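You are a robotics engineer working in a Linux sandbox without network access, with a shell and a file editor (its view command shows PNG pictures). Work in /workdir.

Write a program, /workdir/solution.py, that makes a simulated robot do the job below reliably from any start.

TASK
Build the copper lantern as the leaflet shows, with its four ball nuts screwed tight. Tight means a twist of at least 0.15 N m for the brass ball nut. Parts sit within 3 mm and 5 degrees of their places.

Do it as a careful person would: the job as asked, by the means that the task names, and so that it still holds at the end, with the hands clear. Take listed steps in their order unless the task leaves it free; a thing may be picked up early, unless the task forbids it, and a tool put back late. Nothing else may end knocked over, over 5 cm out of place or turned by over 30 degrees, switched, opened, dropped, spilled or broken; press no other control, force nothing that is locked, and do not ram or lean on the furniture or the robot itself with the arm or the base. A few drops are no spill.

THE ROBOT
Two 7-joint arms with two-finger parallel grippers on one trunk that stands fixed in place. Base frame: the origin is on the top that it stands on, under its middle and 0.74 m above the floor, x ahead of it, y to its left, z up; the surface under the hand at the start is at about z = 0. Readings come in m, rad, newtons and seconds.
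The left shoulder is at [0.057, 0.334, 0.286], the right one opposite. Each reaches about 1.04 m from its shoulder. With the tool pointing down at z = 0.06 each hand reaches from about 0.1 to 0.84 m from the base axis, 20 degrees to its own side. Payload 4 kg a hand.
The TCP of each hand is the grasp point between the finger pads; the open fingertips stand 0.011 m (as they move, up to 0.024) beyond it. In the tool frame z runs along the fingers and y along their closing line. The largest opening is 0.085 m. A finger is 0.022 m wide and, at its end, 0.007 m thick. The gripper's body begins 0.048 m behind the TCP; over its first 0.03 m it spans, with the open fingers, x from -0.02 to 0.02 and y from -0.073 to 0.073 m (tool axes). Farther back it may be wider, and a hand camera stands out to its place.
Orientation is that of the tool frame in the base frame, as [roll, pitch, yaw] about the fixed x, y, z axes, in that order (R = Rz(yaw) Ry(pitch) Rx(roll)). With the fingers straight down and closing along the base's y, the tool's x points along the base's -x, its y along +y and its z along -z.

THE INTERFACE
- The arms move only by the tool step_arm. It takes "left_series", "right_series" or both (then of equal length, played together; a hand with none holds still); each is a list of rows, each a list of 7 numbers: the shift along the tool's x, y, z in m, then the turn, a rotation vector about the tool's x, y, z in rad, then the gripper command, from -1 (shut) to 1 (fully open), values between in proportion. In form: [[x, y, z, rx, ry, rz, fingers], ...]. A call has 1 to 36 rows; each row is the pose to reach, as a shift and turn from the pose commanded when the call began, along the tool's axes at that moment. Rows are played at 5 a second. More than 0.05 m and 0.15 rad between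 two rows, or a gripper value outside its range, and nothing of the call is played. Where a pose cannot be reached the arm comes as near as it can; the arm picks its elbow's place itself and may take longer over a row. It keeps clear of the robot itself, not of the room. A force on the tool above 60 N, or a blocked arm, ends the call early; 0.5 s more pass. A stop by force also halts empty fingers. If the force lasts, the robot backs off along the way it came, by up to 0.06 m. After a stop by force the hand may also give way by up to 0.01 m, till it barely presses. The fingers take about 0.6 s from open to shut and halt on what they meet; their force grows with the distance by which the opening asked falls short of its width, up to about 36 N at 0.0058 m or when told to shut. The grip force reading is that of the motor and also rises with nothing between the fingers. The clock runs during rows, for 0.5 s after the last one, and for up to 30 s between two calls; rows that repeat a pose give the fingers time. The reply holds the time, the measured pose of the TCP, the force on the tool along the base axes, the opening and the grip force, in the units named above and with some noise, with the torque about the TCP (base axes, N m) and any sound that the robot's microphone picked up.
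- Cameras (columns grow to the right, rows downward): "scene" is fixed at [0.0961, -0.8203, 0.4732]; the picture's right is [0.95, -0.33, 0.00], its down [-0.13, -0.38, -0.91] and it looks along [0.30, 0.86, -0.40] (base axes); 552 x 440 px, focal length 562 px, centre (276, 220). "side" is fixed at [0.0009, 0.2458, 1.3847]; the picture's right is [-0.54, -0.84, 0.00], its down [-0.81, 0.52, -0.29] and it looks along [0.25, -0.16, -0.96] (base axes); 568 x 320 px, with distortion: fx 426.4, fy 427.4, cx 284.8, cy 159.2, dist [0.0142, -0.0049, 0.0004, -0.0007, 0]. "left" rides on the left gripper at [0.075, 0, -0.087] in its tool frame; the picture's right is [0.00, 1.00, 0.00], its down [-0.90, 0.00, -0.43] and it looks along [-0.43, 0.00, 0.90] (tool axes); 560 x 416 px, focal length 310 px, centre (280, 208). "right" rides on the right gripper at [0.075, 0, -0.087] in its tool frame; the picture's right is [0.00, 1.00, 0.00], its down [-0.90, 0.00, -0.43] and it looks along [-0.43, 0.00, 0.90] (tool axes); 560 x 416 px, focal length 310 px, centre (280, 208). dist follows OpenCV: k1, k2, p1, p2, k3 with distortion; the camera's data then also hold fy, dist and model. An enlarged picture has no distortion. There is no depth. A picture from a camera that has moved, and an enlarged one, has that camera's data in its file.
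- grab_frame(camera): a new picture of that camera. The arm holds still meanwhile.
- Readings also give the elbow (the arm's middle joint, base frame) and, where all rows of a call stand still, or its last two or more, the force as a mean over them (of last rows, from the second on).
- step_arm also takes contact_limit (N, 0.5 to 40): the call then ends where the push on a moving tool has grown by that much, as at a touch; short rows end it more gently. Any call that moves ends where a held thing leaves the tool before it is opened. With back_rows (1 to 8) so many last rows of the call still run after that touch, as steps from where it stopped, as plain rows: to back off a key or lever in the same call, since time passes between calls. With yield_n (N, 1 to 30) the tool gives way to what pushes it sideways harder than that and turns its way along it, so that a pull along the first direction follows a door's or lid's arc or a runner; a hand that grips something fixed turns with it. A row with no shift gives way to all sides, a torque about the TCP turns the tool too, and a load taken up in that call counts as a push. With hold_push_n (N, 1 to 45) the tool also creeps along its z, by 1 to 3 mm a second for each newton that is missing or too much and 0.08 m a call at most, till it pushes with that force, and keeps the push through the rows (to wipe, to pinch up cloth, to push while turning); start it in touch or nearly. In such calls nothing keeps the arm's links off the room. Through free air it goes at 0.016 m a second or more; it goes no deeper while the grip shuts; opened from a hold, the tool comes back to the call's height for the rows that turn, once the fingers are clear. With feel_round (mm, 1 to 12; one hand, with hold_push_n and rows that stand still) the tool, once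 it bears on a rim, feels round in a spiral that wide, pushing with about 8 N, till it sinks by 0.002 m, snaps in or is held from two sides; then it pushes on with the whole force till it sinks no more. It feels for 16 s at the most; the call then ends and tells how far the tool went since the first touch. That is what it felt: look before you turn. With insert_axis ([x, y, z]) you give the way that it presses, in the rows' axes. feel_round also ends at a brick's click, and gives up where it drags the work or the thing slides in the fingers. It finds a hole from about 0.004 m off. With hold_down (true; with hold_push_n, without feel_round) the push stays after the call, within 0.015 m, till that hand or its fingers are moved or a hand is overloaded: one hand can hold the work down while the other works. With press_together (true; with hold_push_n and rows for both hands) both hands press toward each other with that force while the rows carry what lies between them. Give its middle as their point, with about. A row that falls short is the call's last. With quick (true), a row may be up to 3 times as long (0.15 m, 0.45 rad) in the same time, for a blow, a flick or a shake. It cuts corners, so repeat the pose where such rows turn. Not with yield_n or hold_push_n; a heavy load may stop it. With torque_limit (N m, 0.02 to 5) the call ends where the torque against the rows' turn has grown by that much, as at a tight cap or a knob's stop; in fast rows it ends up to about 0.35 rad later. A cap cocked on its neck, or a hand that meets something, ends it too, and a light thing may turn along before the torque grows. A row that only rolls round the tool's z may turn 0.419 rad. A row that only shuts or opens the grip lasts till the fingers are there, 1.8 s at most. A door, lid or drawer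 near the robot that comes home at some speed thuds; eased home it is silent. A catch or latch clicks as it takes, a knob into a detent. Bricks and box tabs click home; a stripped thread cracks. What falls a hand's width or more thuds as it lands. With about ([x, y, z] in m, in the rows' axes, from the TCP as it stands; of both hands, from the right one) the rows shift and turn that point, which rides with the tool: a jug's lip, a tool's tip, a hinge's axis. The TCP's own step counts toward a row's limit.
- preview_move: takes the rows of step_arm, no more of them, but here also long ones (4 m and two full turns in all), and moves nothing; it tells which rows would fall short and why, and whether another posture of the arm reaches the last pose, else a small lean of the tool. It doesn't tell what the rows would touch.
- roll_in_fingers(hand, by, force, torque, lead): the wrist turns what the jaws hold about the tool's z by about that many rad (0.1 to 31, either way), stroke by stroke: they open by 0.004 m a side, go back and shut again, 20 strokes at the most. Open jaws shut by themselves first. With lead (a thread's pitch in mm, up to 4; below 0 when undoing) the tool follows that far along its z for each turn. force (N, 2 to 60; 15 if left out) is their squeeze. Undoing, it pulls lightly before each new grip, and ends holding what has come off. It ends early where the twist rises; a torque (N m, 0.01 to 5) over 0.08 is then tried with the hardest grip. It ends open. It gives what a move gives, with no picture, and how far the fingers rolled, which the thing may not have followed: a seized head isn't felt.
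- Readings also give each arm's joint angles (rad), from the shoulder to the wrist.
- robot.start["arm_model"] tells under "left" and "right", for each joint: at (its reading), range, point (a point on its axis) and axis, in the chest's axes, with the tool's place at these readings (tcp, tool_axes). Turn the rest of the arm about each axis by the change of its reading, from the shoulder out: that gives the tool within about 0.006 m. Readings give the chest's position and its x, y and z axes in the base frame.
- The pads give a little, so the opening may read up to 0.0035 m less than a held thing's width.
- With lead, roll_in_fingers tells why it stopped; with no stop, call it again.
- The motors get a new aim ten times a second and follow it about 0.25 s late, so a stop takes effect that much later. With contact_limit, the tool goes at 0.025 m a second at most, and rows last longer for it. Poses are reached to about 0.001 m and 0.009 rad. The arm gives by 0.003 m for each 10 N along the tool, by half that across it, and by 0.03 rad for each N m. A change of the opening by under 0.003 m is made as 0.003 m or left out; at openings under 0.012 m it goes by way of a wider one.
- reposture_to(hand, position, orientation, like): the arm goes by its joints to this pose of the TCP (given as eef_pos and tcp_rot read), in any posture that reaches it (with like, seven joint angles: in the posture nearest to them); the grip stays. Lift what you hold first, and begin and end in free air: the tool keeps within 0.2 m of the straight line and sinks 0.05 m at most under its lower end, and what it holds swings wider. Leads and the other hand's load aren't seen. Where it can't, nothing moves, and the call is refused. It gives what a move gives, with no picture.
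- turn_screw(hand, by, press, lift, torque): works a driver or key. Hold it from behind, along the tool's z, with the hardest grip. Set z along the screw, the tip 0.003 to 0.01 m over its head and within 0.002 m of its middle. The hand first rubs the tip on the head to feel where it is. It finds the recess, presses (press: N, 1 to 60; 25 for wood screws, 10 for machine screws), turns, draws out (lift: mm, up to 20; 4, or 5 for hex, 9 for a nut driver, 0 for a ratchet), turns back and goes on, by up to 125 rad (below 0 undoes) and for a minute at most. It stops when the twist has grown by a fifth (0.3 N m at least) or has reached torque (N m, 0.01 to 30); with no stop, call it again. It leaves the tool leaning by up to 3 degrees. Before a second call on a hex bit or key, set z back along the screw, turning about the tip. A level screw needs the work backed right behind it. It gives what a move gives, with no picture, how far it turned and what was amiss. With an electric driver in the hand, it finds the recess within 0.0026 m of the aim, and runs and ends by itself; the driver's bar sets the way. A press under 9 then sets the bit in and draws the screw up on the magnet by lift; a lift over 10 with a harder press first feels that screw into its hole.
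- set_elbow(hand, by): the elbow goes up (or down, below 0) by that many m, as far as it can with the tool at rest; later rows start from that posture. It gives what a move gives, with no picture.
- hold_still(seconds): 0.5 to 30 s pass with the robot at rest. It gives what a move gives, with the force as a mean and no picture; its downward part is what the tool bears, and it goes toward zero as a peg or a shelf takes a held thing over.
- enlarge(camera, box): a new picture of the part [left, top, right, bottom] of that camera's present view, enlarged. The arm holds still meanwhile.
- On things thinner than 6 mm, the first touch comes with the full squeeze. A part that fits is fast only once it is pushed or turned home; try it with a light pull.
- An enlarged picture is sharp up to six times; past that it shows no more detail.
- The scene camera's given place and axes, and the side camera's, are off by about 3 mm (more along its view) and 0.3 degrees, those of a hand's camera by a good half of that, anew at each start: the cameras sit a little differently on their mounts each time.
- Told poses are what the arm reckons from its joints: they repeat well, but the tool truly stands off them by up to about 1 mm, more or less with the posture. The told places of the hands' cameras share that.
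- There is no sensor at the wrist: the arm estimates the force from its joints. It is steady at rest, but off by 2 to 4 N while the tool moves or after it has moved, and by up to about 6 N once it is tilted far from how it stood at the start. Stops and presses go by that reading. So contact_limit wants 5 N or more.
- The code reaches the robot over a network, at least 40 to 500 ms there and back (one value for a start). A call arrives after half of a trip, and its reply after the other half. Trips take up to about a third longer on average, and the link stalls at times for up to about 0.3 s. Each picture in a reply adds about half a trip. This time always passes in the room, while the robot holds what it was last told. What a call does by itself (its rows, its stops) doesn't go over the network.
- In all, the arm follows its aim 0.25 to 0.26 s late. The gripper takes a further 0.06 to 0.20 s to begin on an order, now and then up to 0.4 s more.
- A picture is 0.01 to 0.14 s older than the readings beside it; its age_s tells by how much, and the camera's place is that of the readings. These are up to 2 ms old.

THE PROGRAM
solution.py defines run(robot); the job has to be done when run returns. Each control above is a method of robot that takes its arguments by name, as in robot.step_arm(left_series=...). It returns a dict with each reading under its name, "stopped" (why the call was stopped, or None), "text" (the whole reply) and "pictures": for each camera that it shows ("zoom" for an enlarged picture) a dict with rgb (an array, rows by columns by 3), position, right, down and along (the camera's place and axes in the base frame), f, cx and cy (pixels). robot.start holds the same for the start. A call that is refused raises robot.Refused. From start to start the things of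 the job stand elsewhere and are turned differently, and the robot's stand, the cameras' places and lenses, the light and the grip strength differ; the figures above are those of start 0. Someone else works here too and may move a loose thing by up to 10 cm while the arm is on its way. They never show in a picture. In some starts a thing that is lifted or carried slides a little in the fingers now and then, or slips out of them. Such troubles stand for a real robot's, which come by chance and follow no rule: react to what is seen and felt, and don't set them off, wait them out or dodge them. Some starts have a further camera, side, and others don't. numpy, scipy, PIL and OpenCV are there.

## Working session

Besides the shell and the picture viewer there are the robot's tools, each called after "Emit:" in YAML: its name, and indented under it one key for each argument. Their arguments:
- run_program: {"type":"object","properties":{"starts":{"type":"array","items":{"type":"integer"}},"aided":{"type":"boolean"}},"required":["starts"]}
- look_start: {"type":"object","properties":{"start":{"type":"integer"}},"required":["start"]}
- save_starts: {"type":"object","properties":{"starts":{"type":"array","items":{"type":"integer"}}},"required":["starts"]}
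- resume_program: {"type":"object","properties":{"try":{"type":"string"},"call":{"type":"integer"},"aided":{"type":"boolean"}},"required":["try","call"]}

Start 0 reads:
clock: 0.0
left_eef_pos: [0.4683, 0.2757, 0.3077]
left_tcp_rot: [-3.141, 0.0, 3.141]
left_ft_force: [0.0, 0.0, 0.0]
left_torque: [0.0, 0.0, 0.0]
left_grip_width: 0.0851
left_grasp_force: 0.1
left_joint angles: [-0.609, 0.468, -1.133, 1.532, 0.428, 1.414, 2.594]
left_elbow: [0.2059, 0.443, 0.6641]
right_eef_pos: [0.4523, -0.0826, 0.3326]
right_tcp_rot: [-3.141, 0.0, 3.142]
right_ft_force: [0.0, 0.0, 0.0]
right_torque: [0.0, 0.0, 0.0]
right_grip_width: 0.0851
right_grasp_force: 0.1
right_joint angles: [0.377, 0.386, -0.283, 1.311, 0.105, 1.459, 2.491]
right_elbow: [0.208, -0.2781, 0.6758]
chest position: [0.0, 0.0001, 0.2857]
chest axes: [[1.0, -0.0002, 0.0], [0.0002, 1.0, 0.0], [0.0, 0.0, 1.0]]
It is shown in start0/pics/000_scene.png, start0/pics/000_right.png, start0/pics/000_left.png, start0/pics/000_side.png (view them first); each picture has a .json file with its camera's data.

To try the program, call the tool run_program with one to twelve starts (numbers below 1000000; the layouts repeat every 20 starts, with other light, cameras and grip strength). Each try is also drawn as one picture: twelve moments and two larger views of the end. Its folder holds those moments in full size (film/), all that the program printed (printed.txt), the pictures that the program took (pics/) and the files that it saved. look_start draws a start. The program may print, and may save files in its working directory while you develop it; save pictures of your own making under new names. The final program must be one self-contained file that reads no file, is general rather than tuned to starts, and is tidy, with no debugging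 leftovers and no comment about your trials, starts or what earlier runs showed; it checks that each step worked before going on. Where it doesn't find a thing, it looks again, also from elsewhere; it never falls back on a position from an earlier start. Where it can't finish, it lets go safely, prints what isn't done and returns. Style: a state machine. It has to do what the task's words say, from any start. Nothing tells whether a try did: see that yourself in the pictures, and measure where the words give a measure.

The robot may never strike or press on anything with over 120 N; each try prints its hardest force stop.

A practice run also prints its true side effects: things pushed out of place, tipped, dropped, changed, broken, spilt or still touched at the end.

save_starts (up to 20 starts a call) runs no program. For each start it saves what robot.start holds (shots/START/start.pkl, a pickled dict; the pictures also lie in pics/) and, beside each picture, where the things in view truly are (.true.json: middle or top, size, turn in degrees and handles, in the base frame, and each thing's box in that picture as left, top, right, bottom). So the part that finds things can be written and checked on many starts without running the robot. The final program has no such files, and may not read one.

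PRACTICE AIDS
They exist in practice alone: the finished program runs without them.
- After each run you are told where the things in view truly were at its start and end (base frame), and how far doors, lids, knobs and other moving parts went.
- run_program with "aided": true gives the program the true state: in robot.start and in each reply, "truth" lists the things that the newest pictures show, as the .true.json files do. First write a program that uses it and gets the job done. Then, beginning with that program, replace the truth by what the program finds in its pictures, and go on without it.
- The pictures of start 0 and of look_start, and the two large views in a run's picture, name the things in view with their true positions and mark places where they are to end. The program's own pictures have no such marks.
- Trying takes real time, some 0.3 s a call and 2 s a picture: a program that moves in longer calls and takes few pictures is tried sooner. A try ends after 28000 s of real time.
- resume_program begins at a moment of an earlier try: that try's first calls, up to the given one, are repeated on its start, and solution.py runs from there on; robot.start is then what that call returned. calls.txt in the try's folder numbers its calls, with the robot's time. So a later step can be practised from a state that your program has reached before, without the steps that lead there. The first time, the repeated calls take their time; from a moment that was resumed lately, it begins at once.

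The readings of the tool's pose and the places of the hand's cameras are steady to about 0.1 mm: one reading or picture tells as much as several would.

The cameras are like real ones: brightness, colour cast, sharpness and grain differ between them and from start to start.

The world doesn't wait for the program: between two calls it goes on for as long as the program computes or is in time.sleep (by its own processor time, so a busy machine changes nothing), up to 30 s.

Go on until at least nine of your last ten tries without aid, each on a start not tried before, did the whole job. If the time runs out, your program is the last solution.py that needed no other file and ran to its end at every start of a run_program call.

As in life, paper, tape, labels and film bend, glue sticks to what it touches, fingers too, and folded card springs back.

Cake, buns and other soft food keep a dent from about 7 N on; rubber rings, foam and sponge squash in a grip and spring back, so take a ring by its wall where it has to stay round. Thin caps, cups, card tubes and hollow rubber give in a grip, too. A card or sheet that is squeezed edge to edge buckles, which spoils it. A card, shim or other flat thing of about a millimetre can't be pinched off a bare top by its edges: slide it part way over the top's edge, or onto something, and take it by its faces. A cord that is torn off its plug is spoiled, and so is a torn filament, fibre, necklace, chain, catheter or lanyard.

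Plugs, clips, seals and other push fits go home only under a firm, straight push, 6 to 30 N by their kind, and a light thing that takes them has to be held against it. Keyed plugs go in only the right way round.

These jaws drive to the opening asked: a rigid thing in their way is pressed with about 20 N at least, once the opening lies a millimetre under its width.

```bash
cd /workdir; ls -laR . | head -50; cat start0/pics/*.json; nproc; free -g; python3 -V; pip list 2>/dev/null
```

```text
.:
total 16
drwxr-xr-x  4 agent agent 4096 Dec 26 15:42 .
drwxr-xr-x 22 root  root  4096 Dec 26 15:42 ..
drwxr-xr-x  2 agent agent 4096 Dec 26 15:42 pics
drwxr-xr-x  3 agent agent 4096 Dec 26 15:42 start0

./pics:
total 8
drwxr-xr-x 2 agent agent 4096 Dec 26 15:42 .
drwxr-xr-x 4 agent agent 4096 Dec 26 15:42 ..

./start0:
total 12
drwxr-xr-x 3 agent agent 4096 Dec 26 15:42 .
drwxr-xr-x 4 agent agent 4096 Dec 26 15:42 ..
drwxr-xr-x 2 agent agent 4096 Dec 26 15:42 pics

./start0/pics:
total 1364
drwxr-xr-x 2 agent agent   4096 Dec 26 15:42 .
drwxr-xr-x 3 agent agent   4096 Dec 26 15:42 ..
-rw-r--r-- 1 agent agent    195 Jan  1  1970 000_left.json
-rw-r--r-- 1 agent agent 299443 Jan  1  1970 000_left.png
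-rw-r--r-- 1 agent agent    191 Jan  1  1970 000_right.json
-rw-r--r-- 1 agent agent 340705 Jan  1  1970 000_right.png
-rw-r--r-- 1 agent agent    199 Jan  1  1970 000_scene.json
-rw-r--r-- 1 agent agent 406158 Jan  1  1970 000_scene.png
-rw-r--r-- 1 agent agent    278 Jan  1  1970 000_side.json
-rw-r--r-- 1 agent agent 315218 Jan  1  1970 000_side.png
{"position": [0.3929, 0.276, 0.3952], "right": [0.0003, 1.0, -0.0018], "down": [0.9029, 0.0005, 0.4299], "along": [0.4299, -0.0018, -0.9029], "f": 309.9, "cx": 280.0, "cy": 208.0, "age_s": 0.108}{"position": [0.3767, -0.0821, 0.42], "right": [0.0, 1.0, -0.001], "down": [0.9027, 0.0004, 0.4303], "along": [0.4303, -0.0009, -0.9027], "f": 309.9, "cx": 280.0, "cy": 208.0, "age_s": 0.132}{"position": [0.0961, -0.8203, 0.4732], "right": [0.9451, -0.3267, 0.0], "down": [-0.1319, -0.3816, -0.9149], "along": [0.2989, 0.8647, -0.4037], "f": 561.8, "cx": 276.0, "cy": 220.0, "age_s": 0.133}{"position": [0.0009, 0.2458, 1.3847], "right": [-0.5397, -0.8418, 0.0], "down": [-0.8052, 0.5163, -0.2917], "along": [0.2455, -0.1574, -0.9565], "f": 426.4, "cx": 284.8, "cy": 159.2, "fy": 427.4, "dist": [0.0142, -0.0049, 0.0004, -0.0007, 0], "model": "radial", "age_s": 0.125}2
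               total        used        free      shared  buff/cache   available
Mem:               3           0           3           0           0           3
Swap:              0           0           0
Python 3.13.15
```

View /workdir/start0/pics/000_scene.png

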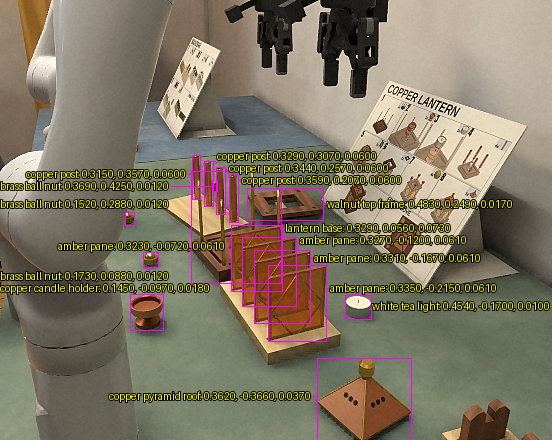

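View /workdir/start0/pics/000_right.png

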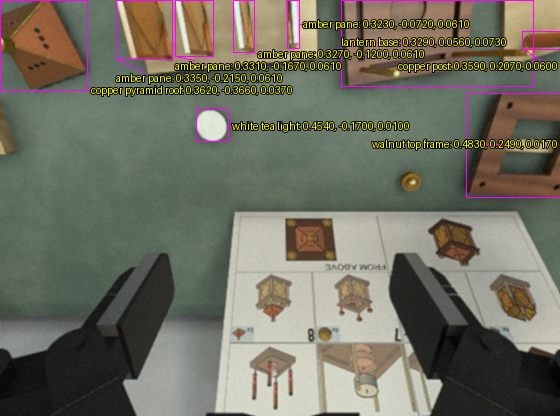

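View /workdir/start0/pics/000_left.png

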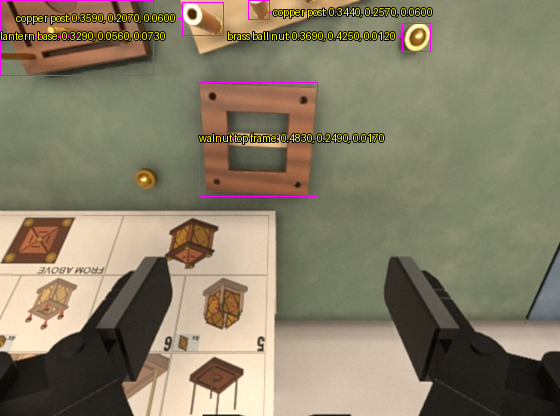

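View /workdir/start0/pics/000_side.png

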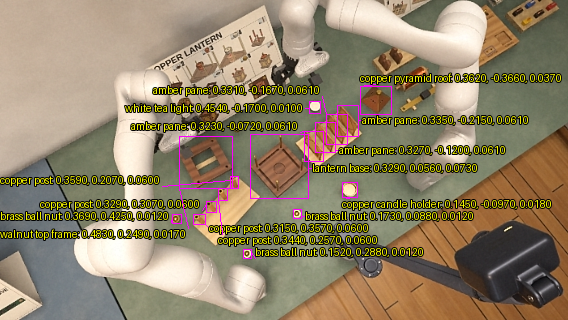

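Emit:
save_starts:
  starts: [0,1,2,3,4,5,6,7,8,9,10,11,12,13,14,15,16,17,18,19]

```text
shots/0: start.pkl, pics/000_scene.true.json, pics/000_right.true.json, pics/000_left.true.json, pics/000_side.true.json
shots/1: start.pkl, pics/000_scene.true.json, pics/000_right.true.json, pics/000_left.true.json, pics/000_side.true.json
shots/2: start.pkl, pics/000_scene.true.json, pics/000_right.true.json, pics/000_left.true.json, pics/000_side.true.json
shots/3: start.pkl, pics/000_scene.true.json, pics/000_right.true.json, pics/000_left.true.json, pics/000_side.true.json
shots/4: start.pkl, pics/000_scene.true.json, pics/000_right.true.json, pics/000_left.true.json, pics/000_side.true.json
shots/5: start.pkl, pics/000_scene.true.json, pics/000_right.true.json, pics/000_left.true.json, pics/000_side.true.json
shots/6: start.pkl, pics/000_scene.true.json, pics/000_right.true.json, pics/000_left.true.json, pics/000_side.true.json
shots/7: start.pkl, pics/000_scene.true.json, pics/000_right.true.json, pics/000_left.true.json, pics/000_side.true.json
shots/8: start.pkl, pics/000_scene.true.json, pics/000_right.true.json, pics/000_left.true.json, pics/000_side.true.json
shots/9: start.pkl, pics/000_scene.true.json, pics/000_right.true.json, pics/000_left.true.json, pics/000_side.true.json
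shots/10: start.pkl, pics/000_scene.true.json, pics/000_right.true.json, pics/000_left.true.json, pics/000_side.true.json
shots/11: start.pkl, pics/000_scene.true.json, pics/000_right.true.json, pics/000_left.true.json, pics/000_side.true.json
shots/12: start.pkl, pics/000_scene.true.json, pics/000_right.true.json, pics/000_left.true.json, pics/000_side.true.json
shots/13: start.pkl, pics/000_scene.true.json, pics/000_right.true.json, pics/000_left.true.json, pics/000_side.true.json
shots/14: start.pkl, pics/000_scene.true.json, pics/000_right.true.json, pics/000_left.true.json, pics/000_side.true.json
shots/15: start.pkl, pics/000_scene.true.json, pics/000_right.true.json, pics/000_left.true.json, pics/000_side.true.json
shots/16: start.pkl, pics/000_scene.true.json, pics/000_right.true.json, pics/000_left.true.json, pics/000_side.true.json
shots/17: start.pkl, pics/000_scene.true.json, pics/000_right.true.json, pics/000_left.true.json, pics/000_side.true.json
shots/18: start.pkl, pics/000_scene.true.json, pics/000_right.true.json, pics/000_left.true.json, pics/000_side.true.json
shots/19: start.pkl, pics/000_scene.true.json, pics/000_right.true.json, pics/000_left.true.json, pics/000_side.true.json
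```

```bash
cd /workdir; ls -R shots/0 shots/1; cat shots/0/pics/000_side.true.json; echo; cat shots/0/pics/000_scene.true.json; python3 -c "
import pickle
d=pickle.load(open('shots/0/start.pkl','rb'))
for k,v in d.items():
    if k=='pictures':
        for c,p in v.items(): print(c,{a:(b if a!='rgb' else b.shape) for a,b in p.items()})
    else: print(k,':',repr(v))
"; python3 -c "import numpy, scipy, cv2, PIL; print(numpy.__version__, scipy.__version__, cv2.__version__, PIL.__version__)"; python3 -c "import matplotlib"; python3 -c "import torch"; python3 -c "import sklearn"; which gcc g++ cc
```

```text
shots/0:
pics
start.pkl

shots/0/pics:
000_left.json
000_left.png
000_left.true.json
000_right.json
000_right.png
000_right.true.json
000_scene.json
000_scene.png
000_scene.true.json
000_side.json
000_side.png
000_side.true.json

shots/1:
pics
start.pkl

shots/1/pics:
000_left.json
000_left.png
000_left.true.json
000_right.json
000_right.png
000_right.true.json
000_scene.json
000_scene.png
000_scene.true.json
000_side.json
000_side.png
000_side.true.json
{"time_s": 0.0, "things": [{"name": "lantern base", "centre": [0.329, 0.056, 0.073], "size": [0.136, 0.136, 0.145], "yaw": 99.0, "tilt": 0, "foot_top_z": [0.0, 0.145], "box": [250, 134, 308, 198]}, {"name": "copper candle holder", "centre": [0.145, -0.097, 0.018], "size": [0.047, 0.047, 0.036], "yaw": -161.0, "tilt": 0, "foot_top_z": [0.0, 0.036], "box": [342, 182, 357, 197]}, {"name": "white tea light", "centre": [0.454, -0.17, 0.01], "size": [0.038, 0.038, 0.019], "yaw": -106.0, "tilt": 0, "foot_top_z": [0.0, 0.019], "box": [309, 101, 320, 113]}, {"name": "copper post", "centre": [0.315, 0.357, 0.06], "size": [0.015, 0.015, 0.1], "yaw": -74.0, "tilt": 0, "foot_top_z": [0.01, 0.11], "box": [193, 214, 205, 224]}, {"name":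 "amber pane", "centre": [0.323, -0.072, 0.061], "size": [0.084, 0.005, 0.11], "yaw": 5.0, "tilt": 0, "foot_top_z": [0.006, 0.116], "box": [304, 131, 323, 161]}, {"name": "copper post", "centre": [0.329, 0.307, 0.06], "size": [0.015, 0.015, 0.1], "yaw": -74.0, "tilt": 0, "foot_top_z": [0.01, 0.11], "box": [206, 201, 216, 212]}, {"name": "amber pane", "centre": [0.327, -0.12, 0.061], "size": [0.084, 0.005, 0.11], "yaw": 5.0, "tilt": 0, "foot_top_z": [0.006, 0.116], "box": [315, 122, 335, 152]}, {"name": "copper post", "centre": [0.344, 0.257, 0.06], "size": [0.015, 0.015, 0.1], "yaw": -74.0, "tilt": 0, "foot_top_z": [0.01, 0.11], "box": [218, 188, 227, 200]}, {"name": "amber pane", "centre": [0.331, -0.167, 0.061], "size": [0.084, 0.005, 0.11], "yaw": 5.0, "tilt": 0, "foot_top_z": [0.006, 0.116], "box": [326, 114, 347, 144]}, {"name": "copper post", "centre": [0.359, 0.207, 0.06], "size": [0.015, 0.015, 0.1], "yaw": -74.0, "tilt": 0, "foot_top_z": [0.01, 0.11], "box": [230, 176, 238, 188]}, {"name": "amber pane", "centre": [0.335, -0.215, 0.061], "size": [0.084, 0.005, 0.11], "yaw": 5.0, "tilt": 0, "foot_top_z": [0.006, 0.116], "box": [337, 105, 358, 136]}, {"name": "walnut top frame", "centre": [0.483, 0.249, 0.017], "size": [0.132, 0.132, 0.01], "yaw": -92.0, "tilt": 0, "foot_top_z": [0.012, 0.022], "box": [179, 136, 232, 188]}, {"name": "copper pyramid roof", "centre": [0.362, -0.366, 0.037], "size": [0.078, 0.078, 0.073], "yaw": -163.0, "tilt": 0, "foot_top_z": [0.0, 0.073], "box": [360, 86, 391, 114]}, {"name": "brass ball nut", "centre": [0.173, 0.088, 0.012], "size": [0.026, 0.026, 0.023], "yaw": 20.0, "tilt": 0, "foot_top_z": [0.0, 0.023], "box": [293, 209, 301, 218]}, {"name": "brass ball nut", "centre": [0.369, 0.425, 0.012], "size": [0.026, 0.026, 0.023], "yaw":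 -49.0, "tilt": 0, "foot_top_z": [0.0, 0.023], "box": [172, 214, 181, 223]}, {"name": "brass ball nut", "centre": [0.152, 0.288, 0.012], "size": [0.026, 0.026, 0.023], "yaw": -127.0, "tilt": 0, "foot_top_z": [0.0, 0.023], "box": [243, 249, 251, 258]}]}
{"time_s": 0.0, "things": [{"name": "lantern base", "centre": [0.329, 0.056, 0.073], "size": [0.136, 0.136, 0.145], "yaw": 99.0, "tilt": 0, "foot_top_z": [0.0, 0.145], "box": [191, 171, 281, 283]}, {"name": "copper candle holder", "centre": [0.145, -0.097, 0.018], "size": [0.047, 0.047, 0.036], "yaw": -161.0, "tilt": 0, "foot_top_z": [0.0, 0.036], "box": [130, 294, 163, 330]}, {"name": "white tea light", "centre": [0.454, -0.17, 0.01], "size": [0.038, 0.038, 0.019], "yaw": -106.0, "tilt": 0, "foot_top_z": [0.0, 0.019], "box": [345, 295, 371, 319]}, {"name": "copper post", "centre": [0.315, 0.357, 0.06], "size": [0.015, 0.015, 0.1], "yaw": -74.0, "tilt": 0, "foot_top_z": [0.01, 0.11], "box": [192, 155, 200, 199]}, {"name": "amber pane", "centre": [0.323, -0.072, 0.061], "size": [0.084, 0.005, 0.11], "yaw": 5.0, "tilt": 0, "foot_top_z": [0.006, 0.116], "box": [231, 225, 282, 291]}, {"name": "copper post", "centre": [0.329, 0.307, 0.06], "size": [0.015, 0.015, 0.1], "yaw": -74.0, "tilt": 0, "foot_top_z": [0.01, 0.11], "box": [204, 161, 213, 206]}, {"name": "amber pane", "centre": [0.327, -0.12, 0.061], "size": [0.084, 0.005, 0.11], "yaw": 5.0, "tilt": 0, "foot_top_z": [0.006, 0.116], "box": [242, 237, 296, 306]}, {"name": "copper post", "centre": [0.344, 0.257, 0.06], "size": [0.015, 0.015, 0.1], "yaw": -74.0, "tilt": 0, "foot_top_z": [0.01, 0.11], "box": [216, 167, 225, 214]}, {"name": "amber pane", "centre": [0.331, -0.167, 0.061], "size": [0.084, 0.005, 0.11], "yaw": 5.0, "tilt": 0, "foot_top_z": [0.006, 0.116], "box": [254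, 250, 310, 323]}, {"name": "copper post", "centre": [0.359, 0.207, 0.06], "size": [0.015, 0.015, 0.1], "yaw": -74.0, "tilt": 0, "foot_top_z": [0.01, 0.11], "box": [229, 174, 238, 222]}, {"name": "amber pane", "centre": [0.335, -0.215, 0.061], "size": [0.084, 0.005, 0.11], "yaw": 5.0, "tilt": 0, "foot_top_z": [0.006, 0.116], "box": [268, 265, 326, 341]}, {"name": "walnut top frame", "centre": [0.483, 0.249, 0.017], "size": [0.132, 0.132, 0.01], "yaw": -92.0, "tilt": 0, "foot_top_z": [0.012, 0.022], "box": [247, 188, 323, 220]}, {"name": "copper pyramid roof", "centre": [0.362, -0.366, 0.037], "size": [0.078, 0.078, 0.073], "yaw": -163.0, "tilt": 0, "foot_top_z": [0.0, 0.073], "box": [317, 358, 411, 440]}, {"name": "brass ball nut", "centre": [0.173, 0.088, 0.012], "size": [0.026, 0.026, 0.023], "yaw": 20.0, "tilt": 0, "foot_top_z": [0.0, 0.023], "box": [143, 252, 158, 267]}, {"name": "brass ball nut", "centre": [0.369, 0.425, 0.012], "size": [0.026, 0.026, 0.023], "yaw": -49.0, "tilt": 0, "foot_top_z": [0.0, 0.023], "box": [212, 180, 217, 191]}, {"name": "brass ball nut", "centre": [0.152, 0.288, 0.012], "size": [0.026, 0.026, 0.023], "yaw": -127.0, "tilt": 0, "foot_top_z": [0.0, 0.023], "box": [125, 212, 134, 225]}]}stopped : None
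text : 'clock: 0.0\nleft_eef_pos: [0.4683, 0.2757, 0.3077]\nleft_tcp_rot: [-3.141, 0.0, 3.141]\nleft_ft_force: [0.0, 0.0, 0.0]\nleft_torque: [0.0, 0.0, 0.0]\nleft_grip_width: 0.0851\nleft_grasp_force: 0.1\nleft_joint angles: [-0.609, 0.468, -1.133, 1.532, 0.428, 1.414, 2.594]\nleft_elbow: [0.2059, 0.443, 0.6641]\nright_eef_pos: [0.4523, -0.0826, 0.3326]\nright_tcp_rot: [-3.141, 0.0, 3.142]\nright_ft_force: [0.0, 0.0, 0.0]\nright_torque: [0.0, 0.0, 0.0]\nright_grip_width: 0.0851\nright_grasp_force: 0.1\nright_joint angles: [0.377, 0.386, -0.283, 1.311, 0.105, 1.459, 2.491]\nright_elbow: [0.208, -0.2781, 0.6758]\nchest position: [0.0, 0.0001, 0.2857]\nchest axes: [[1.0, -0.0002, 0.0], [0.0002, 1.0, 0.0], [0.0, 0.0, 1.0]]'
clock : 0.0
left_eef_pos : [0.4683, 0.2757, 0.3077]
left_tcp_rot : [-3.141, 0.0, 3.141]
left_ft_force : [0.0, 0.0, 0.0]
left_torque : [0.0, 0.0, 0.0]
left_grip_width : 0.0851
left_grasp_force : 0.1
left_joint angles : [-0.609, 0.468, -1.133, 1.532, 0.428, 1.414, 2.594]
left_elbow : [0.2059, 0.443, 0.6641]
right_eef_pos : [0.4523, -0.0826, 0.3326]
right_tcp_rot : [-3.141, 0.0, 3.142]
right_ft_force : [0.0, 0.0, 0.0]
right_torque : [0.0, 0.0, 0.0]
right_grip_width : 0.0851
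right_grasp_force : 0.1
right_joint angles : [0.377, 0.386, -0.283, 1.311, 0.105, 1.459, 2.491]
right_elbow : [0.208, -0.2781, 0.6758]
chest position : [0.0, 0.0001, 0.2857]
chest axes : [[1.0, -0.0002, 0.0], [0.0002, 1.0, 0.0], [0.0, 0.0, 1.0]]
scene {'position': array([ 0.0961, -0.8203,  0.4732]), 'right': array([ 0.9451, -0.3267,  0.    ]), 'down': array([-0.1319, -0.3816, -0.9149]), 'along': array([ 0.2989,  0.8647, -0.4037]), 'f': 561.8, 'cx': 276.0, 'cy': 220.0, 'age_s': 0.133, 'rgb': (440, 552, 3)}
right {'position': array([ 0.3767, -0.0821,  0.42  ]), 'right': array([ 0.   ,  1.   , -0.001]), 'down': array([9.027e-01, 4.000e-04, 4.303e-01]), 'along': array([ 4.303e-01, -9.000e-04, -9.027e-01]), 'f': 309.9, 'cx': 280.0, 'cy': 208.0, 'age_s': 0.132, 'rgb': (416, 560, 3)}
left {'position': array([0.3929, 0.276 , 0.3952]), 'right': array([ 3.0e-04,  1.0e+00, -1.8e-03]), 'down': array([9.029e-01, 5.000e-04, 4.299e-01]), 'along': array([ 0.4299, -0.0018, -0.9029]), 'f': 309.9, 'cx': 280.0, 'cy': 208.0, 'age_s': 0.108, 'rgb': (416, 560, 3)}
side {'position': array([9.0000e-04, 2.4580e-01, 1.3847e+00]), 'right': array([-0.5397, -0.8418,  0.    ]), 'down': array([-0.8052,  0.5163, -0.2917]), 'along': array([ 0.2455, -0.1574, -0.9565]), 'f': 426.4, 'cx': 284.8, 'cy': 159.2, 'fy': 427.4, 'dist': array([ 0.0142, -0.0049,  0.0004, -0.0007,  0.    ]), 'model': 'radial', 'age_s': 0.125, 'rgb': (320, 568, 3)}
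arm_model : {'left': {'at': [-0.60999, 0.46845, -1.13307, 1.53205, 0.42708, 1.41319, 2.59286], 'range': [[-3.05433, 3.05433], [-2.19911, 2.19911], [-3.05433, 3.05433], [0.03491, 2.53073], [-3.05433, 3.05433], [-2.04204, 2.04204], [-3.05433, 3.05433]], 'point': [[0.06, 0.33, -0.1283], [0.0569, 0.3344, 0.0], [0.1311, 0.394, 0.1877], [0.2063, 0.4433, 0.3781], [0.3793, 0.3307, 0.348], [0.4684, 0.276, 0.3314], [0.4684, 0.2758, 0.1639]], 'axis': [[0.0, 0.0, -1.0], [-0.5728, 0.8197, 0.0], [0.3701, 0.2587, 0.8923], [0.4196, 0.8104, -0.409], [0.8425, -0.5154, -0.1567], [0.5218, 0.8531, 0.0001], [0.0002, 0.0, -1.0]], 'slides': [False, False, False, False, False, False, False], 'tcp': [0.4684, 0.2758, 0.0219], 'tool_axes': [[-1.0, 0.0002, -0.0002], [0.0002, 1.0, 0.0], [0.0002, 0.0, -1.0]]}, 'right': {'at': [0.37699, 0.38589, -0.28257, 1.31039, 0.10542, 1.45927, 2.49024], 'range': [[-3.05433, 3.05433], [-2.19911, 2.19911], [-3.05433, 3.05433], [0.03491, 2.53073], [-3.05433, 3.05433], [-2.04204, 2.04204], [-3.05433, 3.05433]], 'point': [[0.06, -0.33, -0.1283], [0.062, -0.335, 0.0], [0.1379, -0.3118, 0.195], [0.2078, -0.2775, 0.3905], [0.3687, -0.1468, 0.3681], [0.4523, -0.0829, 0.3564], [0.4522, -0.0826, 0.189]], 'axis': [[0.0, 0.0, 1.0], [-0.3682, 0.9298, 0.0], [-0.3499, -0.1385, -0.9265], [-0.5937, 0.7978, 0.1049], [-0.7903, -0.6027, 0.1107], [-0.6064, 0.7952, 0.0004], [-0.0003, -0.0007, 1.0]], 'slides': [False, False, False, False, False, False, False], 'tcp': [0.4523, -0.0825, 0.0469], 'tool_axes': [[-1.0, -0.0002, -0.0003], [-0.0002, 1.0, 0.0007], [0.0003, 0.0007, -1.0]]}}
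2.3.5 1.16.1 4.12.0 12.3.0Traceback (most recent call last):
  File "<string>", line 1, in <module>
    import matplotlib
ModuleNotFoundError: No module named 'matplotlib'
Traceback (most recent call last):
  File "<string>", line 1, in <module>
    import torch
ModuleNotFoundError: No module named 'torch'
Traceback (most recent call last):
  File "<string>", line 1, in <module>
    import sklearn
ModuleNotFoundError: No module named 'sklearn'
which: no gcc in (/usr/local/sbin:/usr/local/bin:/usr/sbin:/usr/bin:/sbin:/bin)
which: no g++ in (/usr/local/sbin:/usr/local/bin:/usr/sbin:/usr/bin:/sbin:/bin)
which: no cc in (/usr/local/sbin:/usr/local/bin:/usr/sbin:/usr/bin:/sbin:/bin)
```

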